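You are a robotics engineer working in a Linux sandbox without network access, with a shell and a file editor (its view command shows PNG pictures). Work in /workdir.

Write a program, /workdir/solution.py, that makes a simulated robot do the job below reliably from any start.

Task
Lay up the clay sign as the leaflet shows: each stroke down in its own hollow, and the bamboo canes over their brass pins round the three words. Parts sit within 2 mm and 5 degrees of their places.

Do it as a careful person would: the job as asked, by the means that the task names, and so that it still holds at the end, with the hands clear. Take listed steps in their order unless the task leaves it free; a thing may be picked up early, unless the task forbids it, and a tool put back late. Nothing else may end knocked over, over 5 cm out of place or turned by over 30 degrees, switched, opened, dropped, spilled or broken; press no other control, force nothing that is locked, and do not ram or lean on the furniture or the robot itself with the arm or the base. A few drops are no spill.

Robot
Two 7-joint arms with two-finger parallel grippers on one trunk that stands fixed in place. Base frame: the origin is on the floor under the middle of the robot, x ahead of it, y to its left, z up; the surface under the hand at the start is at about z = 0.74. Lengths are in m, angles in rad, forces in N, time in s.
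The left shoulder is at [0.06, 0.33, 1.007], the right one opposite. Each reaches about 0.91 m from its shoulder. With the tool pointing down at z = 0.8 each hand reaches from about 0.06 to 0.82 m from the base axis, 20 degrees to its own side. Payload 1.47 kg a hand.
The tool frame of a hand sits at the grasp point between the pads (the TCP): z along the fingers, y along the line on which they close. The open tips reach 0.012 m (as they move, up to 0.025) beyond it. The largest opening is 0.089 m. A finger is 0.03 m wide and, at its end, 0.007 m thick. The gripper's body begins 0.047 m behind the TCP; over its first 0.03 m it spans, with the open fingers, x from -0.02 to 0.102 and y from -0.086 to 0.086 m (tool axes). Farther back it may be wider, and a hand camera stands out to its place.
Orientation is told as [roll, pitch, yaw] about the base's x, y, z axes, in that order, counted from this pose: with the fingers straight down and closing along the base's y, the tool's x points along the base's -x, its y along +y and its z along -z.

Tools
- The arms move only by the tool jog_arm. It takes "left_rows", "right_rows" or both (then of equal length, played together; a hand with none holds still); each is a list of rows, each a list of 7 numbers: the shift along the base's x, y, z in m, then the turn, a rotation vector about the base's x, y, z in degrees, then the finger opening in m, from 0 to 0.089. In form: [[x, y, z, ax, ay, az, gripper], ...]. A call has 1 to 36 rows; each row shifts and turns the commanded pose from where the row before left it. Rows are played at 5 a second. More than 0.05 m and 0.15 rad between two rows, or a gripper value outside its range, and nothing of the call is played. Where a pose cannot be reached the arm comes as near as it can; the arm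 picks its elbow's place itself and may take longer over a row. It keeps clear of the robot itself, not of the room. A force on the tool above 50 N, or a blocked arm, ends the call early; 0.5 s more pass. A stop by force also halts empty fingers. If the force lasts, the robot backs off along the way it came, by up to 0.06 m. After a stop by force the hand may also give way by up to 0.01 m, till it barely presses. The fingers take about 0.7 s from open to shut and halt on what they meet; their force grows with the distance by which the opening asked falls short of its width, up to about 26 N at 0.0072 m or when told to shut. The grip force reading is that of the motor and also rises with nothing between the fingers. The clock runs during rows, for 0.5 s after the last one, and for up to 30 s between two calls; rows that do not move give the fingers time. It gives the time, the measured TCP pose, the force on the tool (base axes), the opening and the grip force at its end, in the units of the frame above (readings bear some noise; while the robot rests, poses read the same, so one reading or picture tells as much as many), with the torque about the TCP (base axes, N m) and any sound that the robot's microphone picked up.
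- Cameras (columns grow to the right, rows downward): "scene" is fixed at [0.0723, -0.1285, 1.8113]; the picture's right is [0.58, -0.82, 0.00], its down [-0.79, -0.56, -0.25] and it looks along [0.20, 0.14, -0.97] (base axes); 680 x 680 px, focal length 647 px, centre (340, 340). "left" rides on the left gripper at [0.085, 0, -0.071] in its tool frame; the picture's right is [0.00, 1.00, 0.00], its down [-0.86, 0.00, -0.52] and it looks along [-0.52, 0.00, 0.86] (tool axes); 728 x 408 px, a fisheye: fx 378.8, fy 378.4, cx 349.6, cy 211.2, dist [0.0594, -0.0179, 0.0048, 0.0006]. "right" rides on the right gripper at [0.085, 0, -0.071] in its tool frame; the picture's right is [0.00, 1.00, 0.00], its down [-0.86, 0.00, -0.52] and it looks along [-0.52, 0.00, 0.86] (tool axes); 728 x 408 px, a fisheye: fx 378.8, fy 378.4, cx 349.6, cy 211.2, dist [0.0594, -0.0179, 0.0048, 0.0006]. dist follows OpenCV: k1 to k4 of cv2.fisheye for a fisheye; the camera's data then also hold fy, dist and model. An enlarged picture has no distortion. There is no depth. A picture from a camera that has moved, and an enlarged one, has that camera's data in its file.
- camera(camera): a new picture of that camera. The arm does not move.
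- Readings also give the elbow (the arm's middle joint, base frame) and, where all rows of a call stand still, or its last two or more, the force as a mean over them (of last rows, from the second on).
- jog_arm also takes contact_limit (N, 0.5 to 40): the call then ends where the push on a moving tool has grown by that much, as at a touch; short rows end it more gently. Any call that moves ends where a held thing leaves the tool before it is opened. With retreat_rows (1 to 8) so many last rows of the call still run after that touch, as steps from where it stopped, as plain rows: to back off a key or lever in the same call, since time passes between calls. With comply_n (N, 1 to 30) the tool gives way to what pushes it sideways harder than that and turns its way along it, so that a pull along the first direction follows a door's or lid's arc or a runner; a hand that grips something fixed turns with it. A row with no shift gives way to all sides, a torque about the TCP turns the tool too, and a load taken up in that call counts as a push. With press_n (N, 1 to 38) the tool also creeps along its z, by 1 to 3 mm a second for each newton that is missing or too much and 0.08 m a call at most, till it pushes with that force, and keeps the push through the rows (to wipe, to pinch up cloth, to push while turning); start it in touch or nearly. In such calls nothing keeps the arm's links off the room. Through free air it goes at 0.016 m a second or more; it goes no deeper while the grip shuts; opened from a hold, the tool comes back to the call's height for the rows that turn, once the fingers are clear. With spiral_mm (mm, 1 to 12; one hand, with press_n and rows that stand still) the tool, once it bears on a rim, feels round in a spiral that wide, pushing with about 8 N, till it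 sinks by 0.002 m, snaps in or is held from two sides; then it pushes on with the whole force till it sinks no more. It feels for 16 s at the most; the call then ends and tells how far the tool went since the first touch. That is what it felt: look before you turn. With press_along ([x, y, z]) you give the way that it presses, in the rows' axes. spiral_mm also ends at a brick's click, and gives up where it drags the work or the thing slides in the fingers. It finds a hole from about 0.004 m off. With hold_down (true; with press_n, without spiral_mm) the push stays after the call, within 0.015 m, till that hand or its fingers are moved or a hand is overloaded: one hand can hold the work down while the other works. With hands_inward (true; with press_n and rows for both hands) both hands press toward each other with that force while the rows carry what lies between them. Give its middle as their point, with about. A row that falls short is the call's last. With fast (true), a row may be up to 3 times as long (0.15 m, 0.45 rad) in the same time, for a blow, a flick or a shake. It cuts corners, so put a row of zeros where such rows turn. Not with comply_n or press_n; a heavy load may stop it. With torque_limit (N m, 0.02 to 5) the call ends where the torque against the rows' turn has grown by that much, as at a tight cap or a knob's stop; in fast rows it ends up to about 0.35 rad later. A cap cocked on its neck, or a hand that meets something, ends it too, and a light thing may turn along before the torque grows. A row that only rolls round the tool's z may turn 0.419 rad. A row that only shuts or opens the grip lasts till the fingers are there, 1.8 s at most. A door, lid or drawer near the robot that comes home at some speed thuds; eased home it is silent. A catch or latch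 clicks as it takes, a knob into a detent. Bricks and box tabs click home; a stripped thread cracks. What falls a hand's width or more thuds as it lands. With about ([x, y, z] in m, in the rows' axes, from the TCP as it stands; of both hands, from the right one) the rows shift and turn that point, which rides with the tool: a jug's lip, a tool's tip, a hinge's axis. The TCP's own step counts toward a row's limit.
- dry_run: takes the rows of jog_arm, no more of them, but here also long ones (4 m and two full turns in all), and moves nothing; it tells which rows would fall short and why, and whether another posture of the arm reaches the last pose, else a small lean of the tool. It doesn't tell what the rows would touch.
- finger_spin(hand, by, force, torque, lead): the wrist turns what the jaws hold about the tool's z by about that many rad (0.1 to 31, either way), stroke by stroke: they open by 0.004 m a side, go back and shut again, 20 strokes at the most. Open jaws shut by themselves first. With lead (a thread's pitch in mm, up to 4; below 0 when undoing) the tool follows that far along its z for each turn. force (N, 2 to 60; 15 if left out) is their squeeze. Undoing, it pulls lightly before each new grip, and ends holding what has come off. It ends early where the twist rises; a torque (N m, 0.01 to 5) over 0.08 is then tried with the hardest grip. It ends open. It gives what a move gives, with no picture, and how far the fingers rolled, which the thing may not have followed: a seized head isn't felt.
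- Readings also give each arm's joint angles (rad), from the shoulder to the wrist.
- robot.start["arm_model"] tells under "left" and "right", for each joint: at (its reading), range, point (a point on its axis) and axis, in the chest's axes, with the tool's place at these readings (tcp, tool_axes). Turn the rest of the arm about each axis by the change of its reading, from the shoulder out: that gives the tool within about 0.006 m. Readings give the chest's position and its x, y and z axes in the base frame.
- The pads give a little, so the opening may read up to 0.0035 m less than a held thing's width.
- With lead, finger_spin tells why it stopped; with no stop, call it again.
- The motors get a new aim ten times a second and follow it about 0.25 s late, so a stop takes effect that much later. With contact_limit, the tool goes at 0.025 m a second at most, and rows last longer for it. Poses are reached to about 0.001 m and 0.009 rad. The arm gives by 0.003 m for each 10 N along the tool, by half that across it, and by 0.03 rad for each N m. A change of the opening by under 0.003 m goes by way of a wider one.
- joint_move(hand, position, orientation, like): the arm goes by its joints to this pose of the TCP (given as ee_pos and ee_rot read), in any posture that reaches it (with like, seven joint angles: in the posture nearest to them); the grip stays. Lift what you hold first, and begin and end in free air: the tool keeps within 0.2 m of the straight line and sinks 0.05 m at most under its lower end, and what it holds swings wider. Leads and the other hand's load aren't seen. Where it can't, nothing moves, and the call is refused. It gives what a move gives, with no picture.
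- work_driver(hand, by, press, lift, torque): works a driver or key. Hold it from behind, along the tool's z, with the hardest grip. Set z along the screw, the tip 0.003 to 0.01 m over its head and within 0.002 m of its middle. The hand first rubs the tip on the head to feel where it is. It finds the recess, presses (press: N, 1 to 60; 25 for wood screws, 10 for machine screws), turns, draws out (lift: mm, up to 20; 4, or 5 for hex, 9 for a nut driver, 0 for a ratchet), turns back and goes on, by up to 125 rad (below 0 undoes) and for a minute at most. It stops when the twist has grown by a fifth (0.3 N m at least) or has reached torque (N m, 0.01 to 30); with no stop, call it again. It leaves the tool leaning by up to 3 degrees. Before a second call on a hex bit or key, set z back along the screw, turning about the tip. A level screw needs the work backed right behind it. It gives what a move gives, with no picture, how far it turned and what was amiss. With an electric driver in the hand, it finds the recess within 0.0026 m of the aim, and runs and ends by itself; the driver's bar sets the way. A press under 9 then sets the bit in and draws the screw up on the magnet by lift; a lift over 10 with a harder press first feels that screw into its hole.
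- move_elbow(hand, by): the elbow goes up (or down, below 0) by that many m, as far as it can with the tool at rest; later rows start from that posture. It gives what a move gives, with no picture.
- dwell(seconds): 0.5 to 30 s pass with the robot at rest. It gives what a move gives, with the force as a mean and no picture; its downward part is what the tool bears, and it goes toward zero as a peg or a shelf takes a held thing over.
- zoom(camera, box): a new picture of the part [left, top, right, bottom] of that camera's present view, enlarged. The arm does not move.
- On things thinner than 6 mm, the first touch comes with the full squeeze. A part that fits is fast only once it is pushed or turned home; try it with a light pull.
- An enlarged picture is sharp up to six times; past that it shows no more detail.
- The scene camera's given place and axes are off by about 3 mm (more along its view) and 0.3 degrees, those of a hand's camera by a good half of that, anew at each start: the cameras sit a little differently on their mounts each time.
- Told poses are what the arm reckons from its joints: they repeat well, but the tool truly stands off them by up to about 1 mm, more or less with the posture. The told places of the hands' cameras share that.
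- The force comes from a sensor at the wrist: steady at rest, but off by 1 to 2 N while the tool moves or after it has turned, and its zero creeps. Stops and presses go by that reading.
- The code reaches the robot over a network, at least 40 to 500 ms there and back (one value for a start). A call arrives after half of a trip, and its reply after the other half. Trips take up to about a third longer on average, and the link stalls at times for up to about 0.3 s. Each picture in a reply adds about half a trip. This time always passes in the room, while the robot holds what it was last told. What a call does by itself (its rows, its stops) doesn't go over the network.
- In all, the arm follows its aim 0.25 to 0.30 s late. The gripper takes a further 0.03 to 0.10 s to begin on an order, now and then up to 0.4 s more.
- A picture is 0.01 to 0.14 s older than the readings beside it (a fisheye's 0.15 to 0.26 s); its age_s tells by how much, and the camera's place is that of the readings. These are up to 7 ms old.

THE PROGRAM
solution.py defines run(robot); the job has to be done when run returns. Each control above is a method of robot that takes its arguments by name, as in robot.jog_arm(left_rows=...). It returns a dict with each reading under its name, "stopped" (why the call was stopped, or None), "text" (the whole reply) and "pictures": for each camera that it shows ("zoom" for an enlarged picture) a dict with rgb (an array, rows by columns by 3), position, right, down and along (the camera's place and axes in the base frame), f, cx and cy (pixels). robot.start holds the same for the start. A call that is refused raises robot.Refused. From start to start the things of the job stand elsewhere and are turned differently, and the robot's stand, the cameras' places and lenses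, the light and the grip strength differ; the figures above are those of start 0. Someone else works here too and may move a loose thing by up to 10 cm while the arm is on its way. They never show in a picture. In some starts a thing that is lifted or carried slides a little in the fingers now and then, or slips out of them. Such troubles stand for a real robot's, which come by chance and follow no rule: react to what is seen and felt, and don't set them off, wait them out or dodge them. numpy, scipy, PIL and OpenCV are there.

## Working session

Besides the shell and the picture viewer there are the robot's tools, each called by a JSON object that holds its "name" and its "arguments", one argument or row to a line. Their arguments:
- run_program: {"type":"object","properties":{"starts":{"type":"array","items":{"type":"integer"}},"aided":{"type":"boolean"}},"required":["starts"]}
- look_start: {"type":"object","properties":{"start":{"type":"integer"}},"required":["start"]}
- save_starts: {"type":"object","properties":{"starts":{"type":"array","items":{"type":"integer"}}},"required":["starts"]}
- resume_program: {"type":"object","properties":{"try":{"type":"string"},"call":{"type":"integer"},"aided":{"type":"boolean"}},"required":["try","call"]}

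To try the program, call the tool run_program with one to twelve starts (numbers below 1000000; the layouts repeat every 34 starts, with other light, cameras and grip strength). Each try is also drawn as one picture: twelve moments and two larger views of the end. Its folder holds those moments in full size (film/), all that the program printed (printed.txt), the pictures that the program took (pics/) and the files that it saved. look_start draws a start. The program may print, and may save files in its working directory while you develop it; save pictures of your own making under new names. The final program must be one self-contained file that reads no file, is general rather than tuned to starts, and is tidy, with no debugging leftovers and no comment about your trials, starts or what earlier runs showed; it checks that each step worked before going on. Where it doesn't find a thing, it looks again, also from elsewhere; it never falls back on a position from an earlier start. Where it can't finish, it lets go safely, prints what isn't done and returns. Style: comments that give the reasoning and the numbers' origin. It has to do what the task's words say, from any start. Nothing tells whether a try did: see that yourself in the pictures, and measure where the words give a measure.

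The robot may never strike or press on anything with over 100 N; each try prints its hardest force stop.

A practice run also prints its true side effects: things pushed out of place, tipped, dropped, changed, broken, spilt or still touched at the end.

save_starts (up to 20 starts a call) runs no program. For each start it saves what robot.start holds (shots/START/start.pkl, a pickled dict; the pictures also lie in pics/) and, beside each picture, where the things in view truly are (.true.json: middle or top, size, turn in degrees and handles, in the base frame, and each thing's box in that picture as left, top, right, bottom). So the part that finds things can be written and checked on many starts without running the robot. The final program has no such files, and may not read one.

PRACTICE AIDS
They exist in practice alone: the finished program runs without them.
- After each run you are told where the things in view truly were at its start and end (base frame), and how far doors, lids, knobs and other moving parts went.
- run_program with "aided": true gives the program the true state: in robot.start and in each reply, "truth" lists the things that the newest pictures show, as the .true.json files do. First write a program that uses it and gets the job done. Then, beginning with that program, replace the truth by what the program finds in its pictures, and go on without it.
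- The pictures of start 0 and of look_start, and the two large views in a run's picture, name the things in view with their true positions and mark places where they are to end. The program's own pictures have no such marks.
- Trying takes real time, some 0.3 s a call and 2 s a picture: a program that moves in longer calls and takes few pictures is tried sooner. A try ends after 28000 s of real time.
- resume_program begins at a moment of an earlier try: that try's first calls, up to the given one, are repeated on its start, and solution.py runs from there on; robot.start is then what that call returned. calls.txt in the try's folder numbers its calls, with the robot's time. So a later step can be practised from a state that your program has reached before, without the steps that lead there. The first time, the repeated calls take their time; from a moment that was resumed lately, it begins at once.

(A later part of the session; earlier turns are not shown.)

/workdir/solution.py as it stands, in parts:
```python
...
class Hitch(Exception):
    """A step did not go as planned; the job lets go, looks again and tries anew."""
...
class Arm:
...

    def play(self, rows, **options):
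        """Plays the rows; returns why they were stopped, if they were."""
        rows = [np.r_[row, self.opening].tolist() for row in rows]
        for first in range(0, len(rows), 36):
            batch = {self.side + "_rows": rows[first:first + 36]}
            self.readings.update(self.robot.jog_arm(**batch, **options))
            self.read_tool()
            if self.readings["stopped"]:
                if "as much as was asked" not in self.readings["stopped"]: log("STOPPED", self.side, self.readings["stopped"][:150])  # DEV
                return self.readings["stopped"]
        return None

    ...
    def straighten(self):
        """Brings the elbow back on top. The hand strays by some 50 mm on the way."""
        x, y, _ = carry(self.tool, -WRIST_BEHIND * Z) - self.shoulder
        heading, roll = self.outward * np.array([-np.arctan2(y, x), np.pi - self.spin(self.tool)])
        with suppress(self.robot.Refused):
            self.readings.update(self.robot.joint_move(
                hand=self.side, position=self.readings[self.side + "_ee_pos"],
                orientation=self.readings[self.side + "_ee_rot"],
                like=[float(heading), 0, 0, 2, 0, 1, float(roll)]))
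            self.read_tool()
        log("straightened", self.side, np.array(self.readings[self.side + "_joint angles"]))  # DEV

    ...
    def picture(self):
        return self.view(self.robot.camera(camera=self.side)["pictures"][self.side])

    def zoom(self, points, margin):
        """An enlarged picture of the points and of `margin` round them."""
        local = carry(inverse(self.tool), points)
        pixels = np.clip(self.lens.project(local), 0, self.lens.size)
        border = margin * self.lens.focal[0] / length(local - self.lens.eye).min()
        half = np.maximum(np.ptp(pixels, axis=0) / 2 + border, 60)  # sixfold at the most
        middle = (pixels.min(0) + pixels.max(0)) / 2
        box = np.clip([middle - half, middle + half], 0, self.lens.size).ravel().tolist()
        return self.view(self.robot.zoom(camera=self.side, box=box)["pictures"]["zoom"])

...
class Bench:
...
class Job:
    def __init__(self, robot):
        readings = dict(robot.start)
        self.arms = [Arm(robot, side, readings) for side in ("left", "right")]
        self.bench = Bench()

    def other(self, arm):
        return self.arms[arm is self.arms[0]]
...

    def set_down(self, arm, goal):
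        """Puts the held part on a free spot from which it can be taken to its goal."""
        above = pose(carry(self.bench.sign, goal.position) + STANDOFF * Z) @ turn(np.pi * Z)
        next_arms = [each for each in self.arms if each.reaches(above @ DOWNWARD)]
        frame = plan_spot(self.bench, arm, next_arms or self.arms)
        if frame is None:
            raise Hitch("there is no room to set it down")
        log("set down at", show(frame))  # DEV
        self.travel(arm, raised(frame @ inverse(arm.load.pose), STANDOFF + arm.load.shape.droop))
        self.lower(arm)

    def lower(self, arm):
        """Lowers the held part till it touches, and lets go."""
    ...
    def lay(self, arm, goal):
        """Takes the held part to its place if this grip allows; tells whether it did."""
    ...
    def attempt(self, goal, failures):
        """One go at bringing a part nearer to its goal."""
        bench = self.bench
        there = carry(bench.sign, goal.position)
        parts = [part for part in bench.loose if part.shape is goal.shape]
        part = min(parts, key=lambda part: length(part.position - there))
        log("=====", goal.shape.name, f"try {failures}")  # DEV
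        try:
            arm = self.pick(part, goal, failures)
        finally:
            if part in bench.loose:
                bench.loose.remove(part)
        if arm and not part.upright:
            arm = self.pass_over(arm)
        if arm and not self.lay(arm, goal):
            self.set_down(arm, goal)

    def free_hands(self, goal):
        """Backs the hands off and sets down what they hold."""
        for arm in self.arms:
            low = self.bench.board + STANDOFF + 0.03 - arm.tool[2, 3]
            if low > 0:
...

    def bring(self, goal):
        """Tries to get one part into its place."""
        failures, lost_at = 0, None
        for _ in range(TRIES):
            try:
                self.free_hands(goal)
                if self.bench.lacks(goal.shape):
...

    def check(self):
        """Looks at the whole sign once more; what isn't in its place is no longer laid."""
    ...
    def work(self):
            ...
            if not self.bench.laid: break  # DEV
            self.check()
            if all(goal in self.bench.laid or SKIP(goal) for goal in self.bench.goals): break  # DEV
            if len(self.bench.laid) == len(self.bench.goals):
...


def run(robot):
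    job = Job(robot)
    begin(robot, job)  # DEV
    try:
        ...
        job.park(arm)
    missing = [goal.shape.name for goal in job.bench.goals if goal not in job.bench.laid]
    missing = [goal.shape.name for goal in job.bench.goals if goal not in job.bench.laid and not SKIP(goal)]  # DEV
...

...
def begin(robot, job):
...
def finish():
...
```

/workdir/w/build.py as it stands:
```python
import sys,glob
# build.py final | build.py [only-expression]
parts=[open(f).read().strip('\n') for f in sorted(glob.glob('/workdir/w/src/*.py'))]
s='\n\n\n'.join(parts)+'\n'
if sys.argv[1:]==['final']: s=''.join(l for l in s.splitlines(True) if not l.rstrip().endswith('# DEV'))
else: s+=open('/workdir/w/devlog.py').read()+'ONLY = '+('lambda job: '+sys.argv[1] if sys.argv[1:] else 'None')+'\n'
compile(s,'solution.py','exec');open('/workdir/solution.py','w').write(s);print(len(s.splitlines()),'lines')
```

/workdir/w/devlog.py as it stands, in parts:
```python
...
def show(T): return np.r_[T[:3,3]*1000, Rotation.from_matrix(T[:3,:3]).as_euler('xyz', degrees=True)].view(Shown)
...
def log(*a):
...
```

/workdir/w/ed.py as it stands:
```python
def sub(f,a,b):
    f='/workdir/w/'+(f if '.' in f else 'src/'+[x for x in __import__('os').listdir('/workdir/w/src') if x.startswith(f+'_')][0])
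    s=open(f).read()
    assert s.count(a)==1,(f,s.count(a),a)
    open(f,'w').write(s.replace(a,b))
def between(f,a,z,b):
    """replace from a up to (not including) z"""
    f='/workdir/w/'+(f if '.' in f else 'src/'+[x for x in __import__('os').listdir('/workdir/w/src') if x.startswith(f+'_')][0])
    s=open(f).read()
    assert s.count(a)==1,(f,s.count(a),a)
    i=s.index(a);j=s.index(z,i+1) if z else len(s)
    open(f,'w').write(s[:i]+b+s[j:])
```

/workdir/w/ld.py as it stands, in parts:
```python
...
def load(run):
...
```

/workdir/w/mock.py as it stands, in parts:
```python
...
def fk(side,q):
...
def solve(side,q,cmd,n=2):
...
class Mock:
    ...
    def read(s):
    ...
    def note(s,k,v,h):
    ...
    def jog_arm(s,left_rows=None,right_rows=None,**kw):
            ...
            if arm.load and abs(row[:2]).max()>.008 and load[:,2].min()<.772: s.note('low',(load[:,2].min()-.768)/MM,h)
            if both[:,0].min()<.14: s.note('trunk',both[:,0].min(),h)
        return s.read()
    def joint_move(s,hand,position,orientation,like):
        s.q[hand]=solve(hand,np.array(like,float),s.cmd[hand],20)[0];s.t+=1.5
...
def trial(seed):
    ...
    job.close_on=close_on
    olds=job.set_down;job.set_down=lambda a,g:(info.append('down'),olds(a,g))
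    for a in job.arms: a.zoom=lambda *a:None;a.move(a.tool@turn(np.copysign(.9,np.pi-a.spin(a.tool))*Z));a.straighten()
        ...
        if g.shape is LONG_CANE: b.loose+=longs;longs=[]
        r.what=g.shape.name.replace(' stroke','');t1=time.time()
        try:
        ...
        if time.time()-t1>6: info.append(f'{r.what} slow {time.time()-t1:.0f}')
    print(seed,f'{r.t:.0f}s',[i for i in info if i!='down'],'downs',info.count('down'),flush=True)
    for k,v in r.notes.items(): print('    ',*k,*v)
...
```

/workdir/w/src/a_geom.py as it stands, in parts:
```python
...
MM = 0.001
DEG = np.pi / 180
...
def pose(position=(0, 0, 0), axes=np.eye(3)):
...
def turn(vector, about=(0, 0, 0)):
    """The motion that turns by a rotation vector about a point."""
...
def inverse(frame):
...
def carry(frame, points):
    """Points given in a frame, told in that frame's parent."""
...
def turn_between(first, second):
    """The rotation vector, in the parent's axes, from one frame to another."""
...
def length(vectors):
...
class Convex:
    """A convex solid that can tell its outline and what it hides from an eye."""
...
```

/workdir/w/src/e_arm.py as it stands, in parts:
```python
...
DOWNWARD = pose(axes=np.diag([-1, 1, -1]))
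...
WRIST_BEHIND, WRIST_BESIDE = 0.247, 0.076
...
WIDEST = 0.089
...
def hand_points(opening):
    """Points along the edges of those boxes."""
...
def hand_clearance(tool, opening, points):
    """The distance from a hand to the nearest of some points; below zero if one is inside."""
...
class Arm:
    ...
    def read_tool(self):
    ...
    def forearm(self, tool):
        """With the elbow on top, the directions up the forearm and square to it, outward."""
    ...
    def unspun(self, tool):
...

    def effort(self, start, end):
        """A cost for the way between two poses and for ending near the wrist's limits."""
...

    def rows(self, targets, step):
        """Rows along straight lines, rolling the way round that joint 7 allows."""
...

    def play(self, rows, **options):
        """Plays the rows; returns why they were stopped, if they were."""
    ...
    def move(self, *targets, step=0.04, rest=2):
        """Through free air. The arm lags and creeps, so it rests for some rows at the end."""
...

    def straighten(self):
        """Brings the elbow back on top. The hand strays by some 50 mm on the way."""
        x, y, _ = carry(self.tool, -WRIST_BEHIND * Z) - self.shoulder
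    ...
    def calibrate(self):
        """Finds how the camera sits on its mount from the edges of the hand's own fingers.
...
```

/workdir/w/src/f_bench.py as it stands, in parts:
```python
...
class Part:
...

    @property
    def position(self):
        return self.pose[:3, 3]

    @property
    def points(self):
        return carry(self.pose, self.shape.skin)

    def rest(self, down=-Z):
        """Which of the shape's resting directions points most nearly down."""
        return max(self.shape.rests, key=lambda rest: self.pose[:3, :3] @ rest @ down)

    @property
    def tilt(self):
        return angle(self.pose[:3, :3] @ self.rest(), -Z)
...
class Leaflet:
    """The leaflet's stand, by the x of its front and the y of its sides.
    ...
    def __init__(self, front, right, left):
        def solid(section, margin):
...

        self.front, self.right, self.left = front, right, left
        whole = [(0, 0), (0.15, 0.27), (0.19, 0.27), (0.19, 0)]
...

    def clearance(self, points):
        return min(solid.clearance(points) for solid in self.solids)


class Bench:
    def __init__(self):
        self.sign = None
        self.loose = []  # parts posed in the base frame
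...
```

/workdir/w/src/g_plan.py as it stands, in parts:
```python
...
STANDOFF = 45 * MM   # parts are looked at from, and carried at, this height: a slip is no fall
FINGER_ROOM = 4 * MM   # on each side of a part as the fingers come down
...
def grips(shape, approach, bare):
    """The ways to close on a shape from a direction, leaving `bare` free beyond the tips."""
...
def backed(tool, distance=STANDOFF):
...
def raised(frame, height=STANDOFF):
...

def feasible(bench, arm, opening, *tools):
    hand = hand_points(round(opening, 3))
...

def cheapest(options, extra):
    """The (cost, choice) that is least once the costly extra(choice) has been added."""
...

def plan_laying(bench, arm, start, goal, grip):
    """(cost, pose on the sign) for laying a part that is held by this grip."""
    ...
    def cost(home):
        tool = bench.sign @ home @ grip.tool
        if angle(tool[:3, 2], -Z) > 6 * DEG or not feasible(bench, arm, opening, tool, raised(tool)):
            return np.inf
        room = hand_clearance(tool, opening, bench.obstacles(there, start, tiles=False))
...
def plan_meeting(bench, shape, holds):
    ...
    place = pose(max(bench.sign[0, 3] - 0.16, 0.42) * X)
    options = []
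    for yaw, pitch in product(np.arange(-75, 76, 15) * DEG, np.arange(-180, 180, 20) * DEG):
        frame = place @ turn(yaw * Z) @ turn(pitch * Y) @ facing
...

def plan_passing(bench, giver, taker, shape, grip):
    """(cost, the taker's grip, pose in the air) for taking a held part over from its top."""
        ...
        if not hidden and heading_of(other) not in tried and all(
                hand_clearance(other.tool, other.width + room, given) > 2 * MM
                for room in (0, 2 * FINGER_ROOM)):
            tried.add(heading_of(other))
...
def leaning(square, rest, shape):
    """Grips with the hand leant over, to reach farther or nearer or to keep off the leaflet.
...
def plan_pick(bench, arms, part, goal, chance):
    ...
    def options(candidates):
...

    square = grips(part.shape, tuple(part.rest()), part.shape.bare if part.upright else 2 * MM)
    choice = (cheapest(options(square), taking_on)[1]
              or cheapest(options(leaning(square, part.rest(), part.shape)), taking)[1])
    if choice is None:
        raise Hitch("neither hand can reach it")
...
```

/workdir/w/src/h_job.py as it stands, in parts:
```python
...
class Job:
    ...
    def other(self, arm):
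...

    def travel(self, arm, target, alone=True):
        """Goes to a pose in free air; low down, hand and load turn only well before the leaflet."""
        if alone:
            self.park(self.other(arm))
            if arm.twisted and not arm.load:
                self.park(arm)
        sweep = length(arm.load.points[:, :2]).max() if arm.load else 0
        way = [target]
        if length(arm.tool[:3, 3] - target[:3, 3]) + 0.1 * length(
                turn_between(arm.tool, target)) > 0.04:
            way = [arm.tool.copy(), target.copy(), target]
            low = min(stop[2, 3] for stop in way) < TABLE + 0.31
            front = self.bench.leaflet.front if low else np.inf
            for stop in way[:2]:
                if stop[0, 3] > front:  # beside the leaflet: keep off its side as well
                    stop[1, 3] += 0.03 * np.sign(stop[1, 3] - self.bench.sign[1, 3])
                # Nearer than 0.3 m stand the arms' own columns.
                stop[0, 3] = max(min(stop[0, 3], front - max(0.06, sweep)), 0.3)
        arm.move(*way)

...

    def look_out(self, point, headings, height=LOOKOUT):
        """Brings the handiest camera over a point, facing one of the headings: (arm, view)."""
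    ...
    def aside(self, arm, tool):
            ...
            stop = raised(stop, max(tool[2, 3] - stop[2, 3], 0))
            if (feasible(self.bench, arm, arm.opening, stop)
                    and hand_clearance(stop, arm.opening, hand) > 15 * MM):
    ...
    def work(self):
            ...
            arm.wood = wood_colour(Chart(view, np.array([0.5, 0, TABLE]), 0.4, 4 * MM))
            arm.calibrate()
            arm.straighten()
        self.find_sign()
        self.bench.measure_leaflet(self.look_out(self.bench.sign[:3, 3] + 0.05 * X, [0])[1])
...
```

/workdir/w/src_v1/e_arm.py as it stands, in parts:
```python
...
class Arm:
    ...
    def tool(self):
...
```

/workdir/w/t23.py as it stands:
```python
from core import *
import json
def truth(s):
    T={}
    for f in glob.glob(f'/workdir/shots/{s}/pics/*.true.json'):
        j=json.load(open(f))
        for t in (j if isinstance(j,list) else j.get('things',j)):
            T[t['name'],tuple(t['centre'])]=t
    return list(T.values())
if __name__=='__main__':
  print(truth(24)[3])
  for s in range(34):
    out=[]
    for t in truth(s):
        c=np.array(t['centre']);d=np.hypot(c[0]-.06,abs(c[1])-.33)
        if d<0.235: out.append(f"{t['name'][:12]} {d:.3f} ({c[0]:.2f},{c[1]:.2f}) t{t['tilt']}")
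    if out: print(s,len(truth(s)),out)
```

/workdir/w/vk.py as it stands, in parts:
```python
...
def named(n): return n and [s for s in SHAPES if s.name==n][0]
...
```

```bash
cd /workdir/w; cat > e6.py <<'E'
from ed import *
between('e','    def rows(self','    def play','''    def way(self, stops, step):
        """Poses along straight lines through some stops, rolling as joint 7 allows."""
        way = [stops[0]]
        for start, end in zip(stops, stops[1:]):
            shift = end[:3, 3] - start[:3, 3]
            swing = turn_between(self.unspun(start), self.unspun(end))
            roll = self.spin(end) - self.spin(start)
            count = int(max(length(shift) / step, length(swing + roll * start[:3, 2]) / 0.14)) + 1
            way += [pose(share * shift) @ turn(share * swing, start[:3, 3]) @ start
                    @ turn(share * roll * Z) for share in np.arange(1, count + 1) / count]
        return way

    def rows(self, targets, step):
        way = self.way([self.tool, *targets], step)
        return [np.r_[(end - start)[:3, 3], turn_between(start, end) / DEG]
                for start, end in zip(way, way[1:])]

''')
between('e','    @property\n    def twisted','    def straighten','''    @property
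    def twist(self):
        """Rows let the elbow drift aside; from 1.5 rad on, joint 1 runs out of range."""
        return abs(self.readings[self.side + "_joint angles"][2])

    def lift_elbow(self):
        if 0.5 < self.twist < np.pi / 2:
            was = self.twist  # DEV
            with suppress(self.robot.Refused):
                self.readings.update(self.robot.move_elbow(hand=self.side, by=0.3))
                self.read_tool()
            if self.twist > 0.5: log(f"elbow {self.side} {was:.1f} -> {self.twist:.1f}")  # DEV

''')
sub('e','"""Brings the elbow back on top. The hand','"""Brings the elbow back on top from any twist. The hand')
between('f','    def clearance(self, points):\n        return min(solid','\n\nclass Bench','''    def clearance(self, points):
        near = points[points[:, 0] > self.front - 0.05]
        return min(solid.clearance(near) for solid in self.solids)
''')
between('g','def feasible','def cheapest','''def feasible(bench, arm, opening, *stops):
    """Whether an arm can go through these poses, clear of the leaflet and the wall."""
    hand = hand_points(round(opening, 3))
    return all(map(arm.reaches, stops)) and all(
        bench.leaflet.clearance(carry(tool, hand)) > 8 * MM for tool in arm.way(stops, 20 * MM))


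''')
sub('g','def plan_laying','''def plan_way(bench, arm, target):
    """The stops on the shortest way that keeps hand and load 25 mm off everything tall."""
    bulk = hand_points(round(max(arm.width, arm.opening), 3))
    bulk = np.vstack([bulk, arm.load.points[::5]]) if arm.load else bulk
    columns = arm.shoulder[:2] * [(1, 1), (1, -1)]

    def room(tool):
        points = carry(tool, bulk)
        return min(bench.leaflet.clearance(points), 25 * MM,
                   length(points[:, None, :2] - columns).min() - 0.07)

    def escape(tool, aside, before):
        """From beside the leaflet, away from its side; then to before its front."""
        x, y, _ = tool[:3, 3] - (bench.leaflet.front, bench.leaflet.middle, 0)
        shifts = [(0, np.sign(y) * aside * (x > -0.05), 0)]
        shifts += [(min(-before - x, 0), shifts[0][1], 0)]
        return [pose(shift) @ tool for shift in shifts if any(shift)]

    enough = min(room(arm.tool), room(target)) - 2 * MM
    ways = []
    for aside, before in ((0, -1), (0, 0.08), (0.05, 0.1), (0.1, 0.15), (0.05, 0.22)):
        stops = [*escape(arm.tool, aside, before), *escape(target, aside, before)[::-1], target]
        ways.append((min(map(room, arm.way([arm.tool, *stops], 20 * MM))), stops))
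        if ways[-1][0] > enough:
            break
    return max(ways, key=lambda way: way[0])[1]


def plan_laying''')
sub('g','''not feasible(bench, arm, opening, tool,
                                                             backed(tool), raised(tool)):''','''not feasible(bench, arm, opening, backed(tool),
                                                             tool, raised(tool)):''')
sub('f','self.front, self.right, self.left = front, right, left','self.front, self.middle = front, (right + left) / 2')
between('h','    def travel','    def look_out','''    def travel(self, arm, target, alone=True):
        """Goes to a pose in free air; `alone` means with the other arm out of the way."""
        if alone:
            self.park(self.other(arm))
            if arm.twist > 1.2 and not arm.load:
                self.park(arm)
        arm.move(*plan_way(self.bench, arm, target))
        arm.lift_elbow()

    def park(self, arm):
        """Raises a hand before and outside its shoulder, with its camera ahead or aside."""
        place = arm.shoulder + (0.26, 0.1 * arm.outward, -0.02)
        if length(arm.tool[:3, 3] - place) > 0.01:
            spin = np.clip(arm.spin(arm.tool), 0.5 * np.pi, 1.5 * np.pi)
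            self.travel(arm, arm.unspun(pose(place) @ DOWNWARD) @ turn(spin * Z), alone=False)
            if arm.twist > 0.7:
                arm.straighten()

''')
sub('h','feasible(self.bench, arm, arm.opening, stop)','feasible(self.bench, arm, arm.opening, stop, (stop + 2 * tool) / 3)')
sub('h','            arm.calibrate()\n            arm.straighten()\n','            arm.calibrate()\n            arm.straighten()\n')
sub('mock.py','    def joint_move','''    def move_elbow(s,hand,by):
        q=s.q[hand];s.t+=1.8;s.lifts=getattr(s,'lifts',0)+1
        for i in range(60):
            T,J,P=fk(hand,q);n=np.linalg.svd(J)[2][-1]*.1
            z=[fk(hand,q+w*n)[2][3,2]-P[3,2] for w in(1,-1)]
            if max(z)<.0006: break
            q=solve(hand,q+(1,-1)[np.argmax(z)]*n,s.cmd[hand])[0]
        s.q[hand]=q;return s.read()
    def joint_move''')
sub('mock.py',"            if both[:,0].min()<.14: s.note('trunk',both[:,0].min(),h)\n","")
sub('mock.py',"'downs',","'lifts',r.lifts,'downs',")
E
python e6.py; cat > t25.py <<'E'
from mock import *
r=Mock();job=r.job=Job(r);b=job.bench
b.sign=pose((.525,.16,.7542))@turn(-np.pi/2*Z);b.leaflet=Leaflet(.525+.118,.16-.214,.16+.214)
L,R=job.arms
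for n in ['short blue stroke','drop red stroke']:
  sh=named(n)
  print(n,[(round(g.width/MM),round(g.cost,1),*show(g.tool@DOWNWARD)[[0,1,5]].round().astype(int)) for g in grips(sh,(0,0,-1),sh.bare)[::2]])
  for rest in sh.rests[2:]:
    G=grips(sh,tuple(rest),2*MM);out=[];t=time.time()
    for g in G:
        c,o,f=plan_passing(b,L,R,sh,g)
        if o: out.append(f'w{g.width/MM:.0f} x{inverse(g.tool)[0,3]/MM:.0f} {g.cost:.1f}>{c:.1f} w{o.width/MM:.0f} x{inverse(o.tool)[0,3]/MM:.0f}')
    print(' ',rest,len(G),f'{time.time()-t:.1f}s',out[:10])
E
python t25.py
```

```text
short blue stroke [(12, 0.9, 4, 3, 49), (12, 0.9, 3, 1, 49), (12, 0.9, 1, 0, 49), (12, 0.9, 0, -2, 49), (12, 0.9, -1, -4, 49), (12, 0.9, -4, -1, -145), (12, 0.9, -2, 0, -145), (12, 0.9, 0, 1, -145), (12, 0.9, 1, 3, -145), (12, 0.9, 3, 4, -145), (12, 1.0, 5, 4, 49), (12, 1.0, 5, 5, -145), (12, 1.1, -3, -5, 49), (12, 1.1, -5, -2, -145), (12, 1.1, 7, 6, 49), (12, 1.1, 6, 6, -145), (12, 1.2, 8, 7, 49), (12, 1.2, 8, 7, -145), (27, 1.3, 4, -7, -48), (27, 1.3, 3, -6, -48), (27, 1.3, 2, -5, -48), (27, 1.3, 2, -4, -48), (27, 1.3, 1, -3, -48), (27, 1.3, 0, -2, -48), (27, 1.3, -1, -1, -48), (27, 1.3, -2, 0, -48), (27, 1.3, -3, 1, -48), (27, 1.3, -4, 2, -48), (27, 1.3, -5, 3, -48), (27, 1.3, -6, 4, -48), (27, 1.3, -7, 5, -48), (12, 1.3, -4, -6, 49), (12, 1.3, -7, -3, -145), (12, 1.3, 9, 9, 49), (12, 1.3, 10, 8, -145), (27, 1.3, 5, -8, -48), (27, 1.3, -8, 6, -48), (27, 1.4, 6, -9, -48), (27, 1.4, -9, 7, -48), (12, 1.4, 11, 10, 49), (12, 1.4, 11, 9, -145), (11, 1.4, -6, -8, 49), (11, 1.4, -8, -5, -145), (27, 1.5, 7, -11, -48), (27, 1.5, -10, 8, -48), (10, 1.5, -7, -9, 49), (10, 1.5, -10, -6, -145), (12, 1.5, 12, 12, 49), (12, 1.5, 13, 11, -145), (10, 1.5, -9, -10, 49), (10, 1.5, -11, -8, -145), (27, 1.6, -11, 9, -48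), (27, 1.6, 8, -12, -48), (12, 1.6, 13, 13, 49), (12, 1.6, 15, 12, -145), (9, 1.7, -10, -12, 49), (9, 1.7, -13, -9, -145), (12, 1.7, 15, 15, 49), (12, 1.7, 16, 13, -145), (27, 1.8, -12, 10, -48), (27, 1.8, 9, -13, -48), (9, 1.8, -12, -13, 49), (9, 1.8, -14, -10, -145), (12, 1.8, 16, 16, 49), (12, 1.8, 18, 14, -145), (8, 2.0, -13, -14, 49), (8, 2.0, -16, -12, -145), (8, 2.1, -17, -13, -145), (8, 2.1, -15, -16, 49), (7, 2.3, -19, -14, -145), (7, 2.3, -16, -17, 49), (7, 2.4, -18, -19, 49), (7, 2.4, -20, -16, -145), (26, 2.5, -12, 12, -48), (26, 2.5, 10, -13, -48)]
  [-0.76  0.65  0.  ] 50 10.8s ['w14 x8 0.4>3.1 w7 x-26', 'w14 x-8 0.4>4.0 w7 x-26', 'w14 x-12 0.5>3.4 w12 x-23', 'w14 x12 0.5>4.0 w12 x-23', 'w14 x10 0.5>3.1 w7 x-24', 'w14 x-10 0.5>4.1 w7 x-24', 'w14 x-14 0.6>3.3 w12 x-21', 'w14 x14 0.6>3.9 w12 x-21', 'w14 x12 0.7>3.0 w8 x-22', 'w14 x-12 0.7>3.9 w8 x-22']
  [ 0.57 -0.82  0.  ] 50 12.2s ['w14 x-8 0.4>3.6 w7 x-26', 'w14 x8 0.4>4.2 w7 x-26', 'w14 x12 0.5>2.4 w12 x-23', 'w14 x-12 0.5>3.4 w12 x-23', 'w14 x-10 0.5>3.9 w7 x-24', 'w14 x10 0.5>4.5 w7 x-24', 'w14 x14 0.6>2.3 w12 x-21', 'w14 x-14 0.6>3.3 w12 x-21', 'w14 x-12 0.7>3.8 w8 x-22', 'w14 x12 0.7>4.3 w8 x-22']
  [0.74 0.67 0.  ] 50 10.1s []
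drop red stroke [(17, 1.0, -8, -3, -156), (17, 1.0, -7, -2, -156), (17, 1.0, -6, -1, -156), (17, 1.0, -4, -1, -156), (17, 1.0, -3, 0, -156), (17, 1.0, -2, 0, -156), (17, 1.0, 0, 1, -156), (17, 1.0, 1, 1, -156), (17, 1.0, 2, 2, -156), (17, 1.0, 4, 3, -156), (17, 1.0, 5, 3, -156), (17, 1.0, 6, 4, -156), (17, 1.0, 8, 4, -156), (13, 1.1, 2, -6, -55), (13, 1.1, 1, -4, -55), (13, 1.1, 1, -3, -55), (13, 1.1, 0, -2, -55), (13, 1.1, -1, 0, -55), (13, 1.1, -2, 1, -55), (13, 1.1, -3, 2, -55), (13, 1.1, -4, 4, -55), (13, 1.1, 0, 6, 102), (13, 1.1, 0, 4, 102), (13, 1.1, 1, 2, 102), (13, 1.1, 1, 1, 102), (13, 1.1, 1, -1, 102), (13, 1.1, 2, -2, 102), (13, 1.1, 2, -4, 102), (13, 1.1, 3, -6, 102), (17, 1.1, -10, -3, -156), (17, 1.1, 9, 5, -156), (13, 1.1, 3, -7, -55), (13, 1.1, -5, 5, -55), (13, 1.1, 0, 7, 102), (13, 1.1, 3, -7, 102), (17, 1.1, -11, -4, -156), (17, 1.1, 10, 5, -156), (13, 1.2, -6, 7, -55), (13, 1.2, -1, 9, 102), (13, 1.2, 4, -8, -55), (13, 1.2, 3, -9, 102), (13, 1.3, 5, -10, -55), (13, 1.3, 4, -10, 102), (17, 1.3, -12, -4, -156), (17, 1.3, 11, 6, -156), (13, 1.4, 6, -11, -55), (13, 1.4, 4, -12, 102), (17, 1.4, 13, 7, -156), (17, 1.4, -14, -5, -156), (13, 1.5, 7, -12, -55), (13, 1.5, 4, -14, 102), (13, 1.5, 8, -14, -55), (13, 1.5, 5, -15, 102), (12, 1.6, -7, 8, -55), (12, 1.6, -1, 10, 102), (17, 1.6, 14, 7, -156), (13, 1.6, 9, -15, -55), (13, 1.6, 5, -17, 102), (17, 1.6, -15, -5, -156), (13, 1.7, 5, -18, 102), (11, 2.1, -8, 11, -55), (11, 2.1, -3, 14, 102), (10, 2.2, -9, 13, -55), (10, 2.2, -3, 15, 102), (16, 2.3, 16, 7, -156), (16, 2.3, -16, -7, -156), (9, 2.4, -10, 16, -55), (9, 2.4, -5, 18, 102), (8, 2.5, -11, 17, -55), (8, 2.5, -5, 20, 102)]
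  [-0.98 -0.21  0.  ] 50 12.1s ['w14 x-12 0.8>3.7 w9 x-19', 'w14 x12 0.8>4.3 w9 x-19', 'w14 x-14 1.0>4.2 w8 x-20', 'w14 x14 1.0>4.8 w8 x-20', 'w14 x16 1.0>2.2 w13 x-19', 'w14 x-16 1.0>3.2 w13 x-19', 'w14 x-15 1.2>4.1 w9 x-19', 'w14 x15 1.2>4.6 w9 x-19', 'w14 x17 1.3>2.2 w13 x-18', 'w14 x-17 1.3>3.2 w13 x-18']
  [ 0.4  -0.92  0.  ] 50 12.8s ['w14 x-17 1.6>4.1 w16 x-17', 'w14 x17 1.6>4.6 w16 x-17', 'w14 x17 1.6>3.0 w16 x-17', 'w14 x-17 1.6>4.0 w16 x-17']
  [0.82 0.57 0.  ] 50 12.9s ['w14 x12 0.8>3.3 w9 x-19', 'w14 x-12 0.8>4.3 w9 x-19', 'w14 x14 1.0>3.2 w8 x-20', 'w14 x-14 1.0>4.2 w8 x-20', 'w14 x15 1.2>3.1 w9 x-19', 'w14 x-15 1.2>4.1 w9 x-19', 'w14 x-17 1.3>3.2 w13 x-18', 'w14 x17 1.3>3.7 w13 x-18', 'w14 x-19 1.4>3.1 w13 x-16', 'w14 x19 1.4>3.7 w13 x-16']
  [-0.4   0.91  0.  ] 50 10.4s ['w14 x17 1.5>2.9 w16 x-17', 'w14 x-17 1.5>3.9 w16 x-17', 'w14 x-17 1.5>4.0 w16 x-17', 'w14 x17 1.5>4.5 w16 x-17']
```

```bash
cd /workdir/w; cat > e7.py <<'E'
from ed import *
between('g','    options = []\n    for yaw, pitch in product','def plan_passing','''    bulk, options = Convex(bulk).points, []
    for yaw, pitch in product(np.arange(-75, 76, 15) * DEG, np.arange(-180, 180, 20) * DEG):
        frame = place @ turn(yaw * Z) @ turn(pitch * Y) @ facing
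        frame = raised(frame, bench.board + STANDOFF - carry(frame, bulk)[:, 2].min())
        wrists = [carry(frame @ tool, -WRIST_BEHIND * Z) for tool in (left, right)]
        upward = (frame @ left)[2, 2]
        if upward < 0.1 and wrists[0][1] - wrists[1][1] > 0.22:
            strain = sum(arm.strain(frame @ grip.tool) for arm, grip in holds)
            options.append((2 * strain + 0.3 * abs(yaw) + 3 * (frame[2, 3] - bench.board)
                            + (upward + 1) / 2, frame))

    def reach(frame):
        possible = bench.leaflet.clearance(carry(frame, shape.points)) > 0.02 and all(
            feasible(bench, arm, WIDEST, frame @ grip.tool, backed(frame @ grip.tool, 3 * STANDOFF))
            for arm, grip in holds)
        return 0 if possible else np.inf

    return cheapest(options, reach)


''')
sub('g','''                hand_clearance(other.tool, other.width + room, given) > 2 * MM
                for room in (0, 2 * FINGER_ROOM)):''','''                hand_clearance(other.tool, other.width + room, points) > 2 * MM
                for points in (given[::13], given) for room in (0, 2 * FINGER_ROOM)):''')
between('e','    def effort','    def way','''    def strain(self, tool):
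        """A cost for being near the wrist's limits."""
        return (max(abs(self.spin(tool) - np.pi) - 135 * DEG, 0)
                + max(0.45 + self.forearm(tool)[1] @ tool[:3, 2], 0))

    def effort(self, start, end):
        """That, and a cost for the way there."""
        return (self.strain(end) + 0.3 * length(end[:3, 3] - start[:3, 3])
                + 0.1 * abs(self.spin(end) - self.spin(start)))

''')
sub('g','''    square = grips(part.shape, tuple(part.rest()), part.shape.bare if part.upright else 2 * MM)
    choice = (cheapest(options(square), taking_on)[1]
              or cheapest(options(leaning(square, part.rest(), part.shape)), taking)[1])
''','''    shape, rest = part.shape, part.rest()
    square = grips(shape, tuple(rest), shape.bare if part.upright else 2 * MM)
    if np.ptp(shape.points @ rest) > 22 * MM:  # standing, it leaves the other hand its lower end
        square = square + grips(shape, tuple(rest), 13 * MM)
    choice = (cheapest(options(square), taking_on)[1]
              or cheapest(options(leaning(square, rest, shape)), taking)[1])
''')
E
python e7.py; export OMP_NUM_THREADS=1 OPENBLAS_NUM_THREADS=1; time python mock.py "range(34)"
```

```text
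0 323s [] lifts 7 downs 0
1 342s [] lifts 5 downs 1
2 311s [] lifts 4 downs 0
3 304s [] lifts 2 downs 0
5 309s ['drop red slow 7'] lifts 2 downs 0
4 350s ['short cane slow 7'] lifts 6 downs 0
7 301s [] lifts 3 downs 0
6 337s [] lifts 11 downs 0
8 300s [] lifts 7 downs 0
10 308s [] lifts 5 downs 0
9 411s [] lifts 6 downs 4
12 330s ['long green lean 20/0'] lifts 7 downs 1
11 337s ['drop red slow 9'] lifts 6 downs 1
13 323s [] lifts 4 downs 0
14 367s ['short red lean 15/15', 'drop red slow 9'] lifts 6 downs 2
15 327s ['short red lean 10/10'] lifts 8 downs 1
16 317s ['short green lean 21/5', 'angled blue lean 5/5'] lifts 6 downs 1
17 312s [] lifts 3 downs 1
18 305s [] lifts 3 downs 0
19 312s ['drop red lean 10/10'] lifts 4 downs 0
20 312s [] lifts 4 downs 0
21 330s [] lifts 8 downs 0
23 332s ['curved blue lean 10/10'] lifts 7 downs 1
22 366s ['short green lean 25/15', 'short blue slow 7'] lifts 8 downs 1
24 368s ['short green lean 20/20', 'short cane lean 10/10'] lifts 8 downs 2
25 330s [] lifts 8 downs 1
27 344s [] lifts 2 downs 3
26 328s [] lifts 5 downs 1
28 310s [] lifts 4 downs 0
29 365s [] lifts 7 downs 1
30 335s ['drop red slow 9'] lifts 5 downs 1
31 319s [] lifts 5 downs 0
32 313s [] lifts 9 downs 0
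33 310s ['short red lean 10/10'] lifts 8 downs 0
real	4m43.403s
user	9m15.145s
sys	0m1.506s
```

```bash
cd /workdir/w; cat > e8.py <<'E'
from ed import *
sub('e','''    def play(self, rows, **options):''','''    def call(self, control, **arguments):
        try:
            self.readings.update(getattr(self.robot, control)(**arguments))
        except self.robot.Refused as refusal:
            raise Hitch(f"{control} was refused ({refusal})") from refusal
        self.read_tool()
        return self.readings

    def play(self, rows, **options):''')
sub('e','''            self.readings.update(self.robot.jog_arm(**batch, **options))
            self.read_tool()
            if self.readings["stopped"]:
''','''            if self.call("jog_arm", **batch, **options)["stopped"]:
''')
sub('e','''            with suppress(self.robot.Refused):
                self.readings.update(self.robot.move_elbow(hand=self.side, by=0.3))
                self.read_tool()
''','''            with suppress(Hitch):
                self.call("move_elbow", hand=self.side, by=0.3)
''')
between('e','''        with suppress(self.robot.Refused):
            self.readings.update(self.robot.joint_move(''','        log("straightened"','''        with suppress(Hitch):
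            self.call("joint_move", hand=self.side, position=self.readings[self.side + "_ee_pos"],
                      orientation=self.readings[self.side + "_ee_rot"],
                      like=[float(heading), 0, 0, 2, 0, 1, float(roll)])
''')
sub('e','self.robot.camera(camera=self.side)','self.call("camera", camera=self.side)')
sub('e','self.robot.zoom(camera=self.side, box=box)','self.call("zoom", camera=self.side, box=box)')
sub('h','''    def set_down(self, arm, goal):
        """Puts the held part on a free spot from which it can be taken to its goal."""
        above = pose(carry(self.bench.sign, goal.position) + STANDOFF * Z) @ turn(np.pi * Z)
''','''    def set_down(self, arm):
        """Puts the held part on a free spot from which it can be taken to its goal."""
        above = pose(carry(self.bench.sign, self.goal.position) + STANDOFF * Z) @ turn(np.pi * Z)
''')
sub('h','        self.bench = Bench()\n','        self.bench = Bench()\n        self.goal = self.bench.goals[0]  # the one being worked at\n')
sub('h','''lay(arm, goal):
            self.set_down(arm, goal)''','''lay(arm, goal):
            self.set_down(arm)''')
sub('h','def free_hands(self, goal):','def free_hands(self):')
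sub('h','self.set_down(arm, goal)','self.set_down(arm)')
sub('h','self.free_hands(goal)','self.free_hands()')
sub('h','        failures, lost_at = 0, None\n','        self.goal, failures, lost_at = goal, 0, None\n')
sub('h','            self.check()\n','            self.free_hands()\n            self.check()\n')
between('h','\n\ndef run(robot)','    missing = [goal.shape.name for goal in job.bench.goals if goal not in job.bench.laid]','''
    def withdraw(self):
        """Leaves nothing in the hands, and the hands clear of the bench."""
        with suppress(Hitch):
            self.free_hands()
        for arm in self.arms:
            if arm.load:
                with suppress(Hitch):
                    self.lower(arm)
            with suppress(Hitch):
                self.park(arm)


def run(robot):
    job = Job(robot)
    begin(robot, job)  # DEV
    try:
        job.work()
    except Hitch as hitch:
        print(f"Stopped: {hitch}")
    finally:
        job.withdraw()
        finish()  # DEV
''')
E
python e8.py; export OMP_NUM_THREADS=1 OPENBLAS_NUM_THREADS=1; python mock.py "[1,2]"; python -m pyflakes /workdir/solution.py 2>&1 | head -3; python build.py
```

```text
2 311s [] lifts 4 downs 0
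python3.13: No module named pyflakes
2026 linesmultiprocessing.pool.RemoteTraceback: 
"""
Traceback (most recent call last):
  File "/workdir/w/mock.py", line 97, in trial
    job.attempt(g,0)
    ~~~~~~~~~~~^^^^^
  File "/workdir/w/src/h_job.py", line 369, in attempt
    self.set_down(arm)
    ~~~~~~~~~~~~~^^^^^
TypeError: trial.<locals>.<lambda>() missing 1 required positional argument: 'g'
"""

The above exception was the direct cause of the following exception:

Traceback (most recent call last):
  File "/workdir/w/mock.py", line 108, in <module>
    with Pool(2) as p: p.map(trial,eval(sys.argv[1]),1)
                       ~~~~~^^^^^^^^^^^^^^^^^^^^^^^^^^^
TypeError: trial.<locals>.<lambda>() missing 1 required positional argument: 'g'
```

```bash
cd /workdir/w; sed -i "s/lambda a,g:(info.append('down'),olds(a,g))/lambda a:(info.append('down'),olds(a))/; s/        r.what=g.shape/        job.goal=g;r.what=g.shape/" mock.py; export OMP_NUM_THREADS=1 OPENBLAS_NUM_THREADS=1; python mock.py "[1,9]"; python build.py
```

```text
1 342s [] lifts 5 downs 1
9 411s [] lifts 6 downs 4
2026 lines
```

{"name": "run_program", "arguments": {
  "starts": [24,22,12,14,9,11,16,33,29,23,1,21],
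  "aided": true
}}

```text
start 24: the program crashed; ended at 954 s after 478 calls; force stops 0; side effects: none; picture: runs/012_start24/film.png
truly, at the start (base frame, m): three-square sign middle [0.525, 0.21, 0.756], turned -90.0 degrees; long straight green stroke middle [0.383, 0.553, 0.753], turned 90.0 degrees; angled green stroke middle [0.554, 0.507, 0.753], turned -108.0 degrees; short straight green stroke middle [0.722, 0.458, 0.747], turned -49.0 degrees; hooked blue stroke middle [0.464, -0.086, 0.753], turned 87.0 degrees; angled blue stroke middle [0.299, 0.557, 0.753], turned -170.0 degrees; short blue stroke middle [0.418, -0.2, 0.75], turned -96.0 degrees; curved blue stroke middle [0.463, 0.578, 0.753], turned -137.0 degrees; drop red stroke middle [0.47, -0.205, 0.747], turned 0.0 degrees; short red stroke middle [0.399, 0.625, 0.745], turned 0.0 degrees; long curved red stroke middle [0.58, -0.069, 0.753], turned -125.0 degrees; curved red stroke middle [0.344, -0.211, 0.747], turned 176.0 degrees; short bamboo cane middle [0.276, 0.388, 0.751], turned -100.0 degrees; short bamboo cane middle [0.41, 0.21, 0.753], turned -90.0 degrees; short bamboo cane middle [0.404, -0.025, 0.753], turned 13.0 degrees; short bamboo cane middle [0.264, -0.09, 0.746], turned -98.0 degrees
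truly, at the end (base frame, m): three-square sign middle [0.525, 0.209, 0.756], turned -90.0 degrees; long straight green stroke middle [0.535, 0.336, 0.76], turned 90.0 degrees; angled green stroke middle [0.514, 0.342, 0.76], turned -90.0 degrees; short straight green stroke middle [0.513, 0.301, 0.76], turned -90.0 degrees; hooked blue stroke middle [0.524, 0.215, 0.76], turned -90.0 degrees; angled blue stroke middle [0.523, 0.234, 0.76], turned -90.0 degrees; short blue stroke middle [0.547, 0.183, 0.76], turned -89.0 degrees; curved blue stroke middle [0.511, 0.18, 0.76], turned -89.0 degrees; drop red stroke middle [0.536, 0.112, 0.761], turned -89.0 degrees; short red stroke middle [0.545, 0.052, 0.761], turned -90.0 degrees; long curved red stroke middle [0.527, 0.102, 0.761], turned -90.0 degrees; curved red stroke middle [0.502, 0.058, 0.761], turned -89.0 degrees; short bamboo cane middle [0.265, 0.39, 0.746], turned -97.0 degrees; short bamboo cane middle [0.525, 0.399, 0.76], turned 0.0 degrees; short bamboo cane middle [0.526, 0.146, 0.761], turned 0.0 degrees; short bamboo cane middle [0.264, -0.09, 0.746], turned -98.0 degrees
short cane: something is in the fingers' way; looking again
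short cane: something is in the fingers' way; looking again
short cane: something is in the fingers' way; looking again
short cane: something is in the fingers' way; looking again
short cane: something is in the fingers' way; looking again
short cane: something is in the fingers' way; looking again
short cane: something is in the fingers' way; looking again
short cane: something is in the fingers' way; looking again
short cane: something is in the fingers' way; looking again
short cane: something is in the fingers' way; looking again
short cane: something is in the fingers' way; looking again
short cane: something is in the fingers' way; looking again
short cane: something is in the fingers' way; looking again
short cane: something is in the fingers' way; looking again
real 1208 cpu 85 pictures 151
Traceback (most recent call last):
  File "solution.py", line 1887, in bring
    self.attempt(goal, failures)
    ~~~~~~~~~~~~^^^^^^^^^^^^^^^^
  File "solution.py", line 1856, in attempt
    arm = self.pick(part, goal, failures)
  File "solution.py", line 1681, in pick
    self.close_on(arm, part, grip)
    ~~~~~~~~~~~~~^^^^^^^^^^^^^^^^^
  File "solution.py", line 1641, in close_on
    raise Hitch("something is in the fingers' way")
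<run_path>.Hitch: something is in the fingers' way

During handling of the above exception, another exception occurred:

Traceback (most recent call last):
  File "solution.py", line 1944, in run
    job.work()
    ~~~~~~~~^^
  File "solution.py", line 1920, in work
    self.bring(goal)
    ~~~~~~~~~~^^^^^^
  File "solution.py", line 1889, in bring
    print(f"{goal.shape.name}: {hitch}; looking again")
    ~~~~~^^^^^^^^^^^^^^^^^^^^^^^^^^^^^^^^^^^^^^^^^^^^^^
  File "solution.py", line 1981, in pr
    if DEVS['hitches'] == 14: raise RuntimeError('too many hitches')
                              ^^^^^^^^^^^^^^^^^^^^^^^^^^^^^^^^^^^^^^
RuntimeError: too many hitches

start 22: the program crashed; ended at 909 s after 559 calls; force stops 0; side effects: none; picture: runs/012_start22/film.png
truly, at the start (base frame, m): three-square sign middle [0.525, 0.16, 0.756], turned -90.0 degrees; long straight green stroke middle [0.622, 0.421, 0.753], turned 98.0 degrees; angled green stroke middle [0.515, 0.474, 0.753], turned 172.0 degrees; short straight green stroke middle [0.788, 0.444, 0.747], turned 108.0 degrees; hooked blue stroke middle [0.46, -0.148, 0.753], turned 114.0 degrees; angled blue stroke middle [0.416, 0.543, 0.753], turned 91.0 degrees; short blue stroke middle [0.423, -0.255, 0.745], turned -173.0 degrees; curved blue stroke middle [0.605, 0.484, 0.753], turned 53.0 degrees; drop red stroke middle [0.507, -0.239, 0.753], turned -171.0 degrees; short red stroke middle [0.315, 0.448, 0.753], turned 31.0 degrees; long curved red stroke middle [0.58, -0.119, 0.753], turned -125.0 degrees; curved red stroke middle [0.299, -0.258, 0.751], turned 143.0 degrees; short bamboo cane middle [0.362, 0.44, 0.753], turned -93.0 degrees; short bamboo cane middle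 [0.41, 0.16, 0.753], turned -90.0 degrees; short bamboo cane middle [0.41, 0.015, 0.753], turned -90.0 degrees; short bamboo cane middle [0.35, -0.225, 0.753], turned 92.0 degrees
truly, at the end (base frame, m): three-square sign middle [0.518, 0.156, 0.756], turned -91.0 degrees; long straight green stroke middle [0.53, 0.281, 0.76], turned 89.0 degrees; angled green stroke middle [0.509, 0.289, 0.76], turned -91.0 degrees; short straight green stroke middle [0.507, 0.247, 0.76], turned -92.0 degrees; hooked blue stroke middle [0.516, 0.16, 0.76], turned -91.0 degrees; angled blue stroke middle [0.516, 0.182, 0.76], turned -91.0 degrees; short blue stroke middle [0.422, -0.252, 0.745], turned -172.0 degrees; curved blue stroke middle [0.503, 0.128, 0.76], turned -92.0 degrees; drop red stroke middle [0.526, 0.059, 0.76], turned -91.0 degrees; short red stroke middle [0.534, -0.001, 0.76], turned -91.0 degrees; long curved red stroke middle [0.517, 0.048, 0.76], turned -91.0 degrees; curved red stroke middle [0.491, 0.005, 0.76], turned -91.0 degrees; short bamboo cane middle [0.522, 0.344, 0.76], turned 179.0 degrees; short bamboo cane middle [0.518, 0.219, 0.76], turned -1.0 degrees; short bamboo cane middle [0.516, 0.093, 0.76], turned -1.0 degrees; short bamboo cane middle [0.513, -0.033, 0.76], turned -1.0 degrees
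short blue stroke: something is in the fingers' way; looking again
short blue stroke: something is in the fingers' way; looking again
short blue stroke: something is in the fingers' way; looking again
short blue stroke: something is in the fingers' way; looking again
short blue stroke: something is in the fingers' way; looking again
short blue stroke: something is in the fingers' way; looking again
short blue stroke: something is in the fingers' way; looking again
short blue stroke: something is in the fingers' way; looking again
short blue stroke: the fingers missed it; looking again
short blue stroke: something is in the fingers' way; looking again
short blue stroke: something is in the fingers' way; looking again
short blue stroke: something is in the fingers' way; looking again
short blue stroke: something is in the fingers' way; looking again
short blue stroke: something is in the fingers' way; looking again
real 1407 cpu 98 pictures 181
Traceback (most recent call last):
  File "solution.py", line 1887, in bring
    self.attempt(goal, failures)
    ~~~~~~~~~~~~^^^^^^^^^^^^^^^^
  File "solution.py", line 1856, in attempt
    arm = self.pick(part, goal, failures)
  File "solution.py", line 1681, in pick
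    self.close_on(arm, part, grip)
    ~~~~~~~~~~~~~^^^^^^^^^^^^^^^^^
  File "solution.py", line 1641, in close_on
    raise Hitch("something is in the fingers' way")
<run_path>.Hitch: something is in the fingers' way

During handling of the above exception, another exception occurred:

Traceback (most recent call last):
  File "solution.py", line 1944, in run
    job.work()
    ~~~~~~~~^^
  File "solution.py", line 1920, in work
    self.bring(goal)
    ~~~~~~~~~~^^^^^^
  File "solution.py", line 1889, in bring
    print(f"{goal.shape.name}: {hitch}; looking again")
    ~~~~~^^^^^^^^^^^^^^^^^^^^^^^^^^^^^^^^^^^^^^^^^^^^^^
  File "solution.py", line 1981, in pr
    if DEVS['hitches'] == 14: raise RuntimeError('too many hitches')
                              ^^^^^^^^^^^^^^^^^^^^^^^^^^^^^^^^^^^^^^
RuntimeError: too many hitches

start 12: the program ran to its end; ended at 644 s after 360 calls; force stops 0; side effects: none; picture: runs/012_start12/film.png
truly, at the start (base frame, m): three-square sign middle [0.575, 0.11, 0.756], turned -90.0 degrees; long straight green stroke middle [0.793, 0.36, 0.747], turned 110.0 degrees; angled green stroke middle [0.521, 0.49, 0.753], turned -153.0 degrees; short straight green stroke middle [0.564, 0.417, 0.753], turned -128.0 degrees; hooked blue stroke middle [0.392, -0.147, 0.754], turned -174.0 degrees; angled blue stroke middle [0.401, 0.506, 0.754], turned -38.0 degrees; short blue stroke middle [0.572, -0.345, 0.747], turned 147.0 degrees; curved blue stroke middle [0.66, 0.371, 0.753], turned 101.0 degrees; drop red stroke middle [0.547, -0.274, 0.754], turned 107.0 degrees; short red stroke middle [0.507, 0.353, 0.753], turned 120.0 degrees; long curved red stroke middle [0.451, -0.266, 0.754], turned -176.0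 degrees; curved red stroke middle [0.532, -0.204, 0.754], turned -64.0 degrees; short bamboo cane middle [0.46, 0.255, 0.753], turned -90.0 degrees; short bamboo cane middle [0.46, 0.11, 0.753], turned -90.0 degrees; short bamboo cane middle [0.46, -0.035, 0.753], turned -90.0 degrees; short bamboo cane middle [0.357, -0.205, 0.754], turned -90.0 degrees
truly, at the end (base frame, m): three-square sign middle [0.576, 0.11, 0.756], turned -90.0 degrees; long straight green stroke middle [0.586, 0.235, 0.76], turned 90.0 degrees; angled green stroke middle [0.564, 0.242, 0.76], turned -90.0 degrees; short straight green stroke middle [0.564, 0.201, 0.76], turned -90.0 degrees; hooked blue stroke middle [0.576, 0.114, 0.76], turned -90.0 degrees; angled blue stroke middle [0.574, 0.135, 0.76], turned -90.0 degrees; short blue stroke middle [0.598, 0.084, 0.76], turned -90.0 degrees; curved blue stroke middle [0.562, 0.081, 0.76], turned -90.0 degrees; drop red stroke middle [0.587, 0.013, 0.76], turned -90.0 degrees; short red stroke middle [0.596, -0.046, 0.76], turned -90.0 degrees; long curved red stroke middle [0.577, 0.002, 0.76], turned -90.0 degrees; curved red stroke middle [0.553, -0.042, 0.76], turned -90.0 degrees; short bamboo cane middle [0.576, 0.299, 0.76], turned 0.0 degrees; short bamboo cane middle [0.576, 0.173, 0.76], turned 0.0 degrees; short bamboo cane middle [0.576, 0.046, 0.76], turned 0.0 degrees; short bamboo cane middle [0.576, -0.079, 0.76], turned 0.0 degrees
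curved red stroke: it isn't where it was; looking again
short cane: it doesn't seem to lie right; looking again
real 854 cpu 44 pictures 107
The sign is laid up.

start 14: the program ran to its end; ended at 964 s after 525 calls; force stops 0; side effects: none; picture: runs/012_start14/film.png
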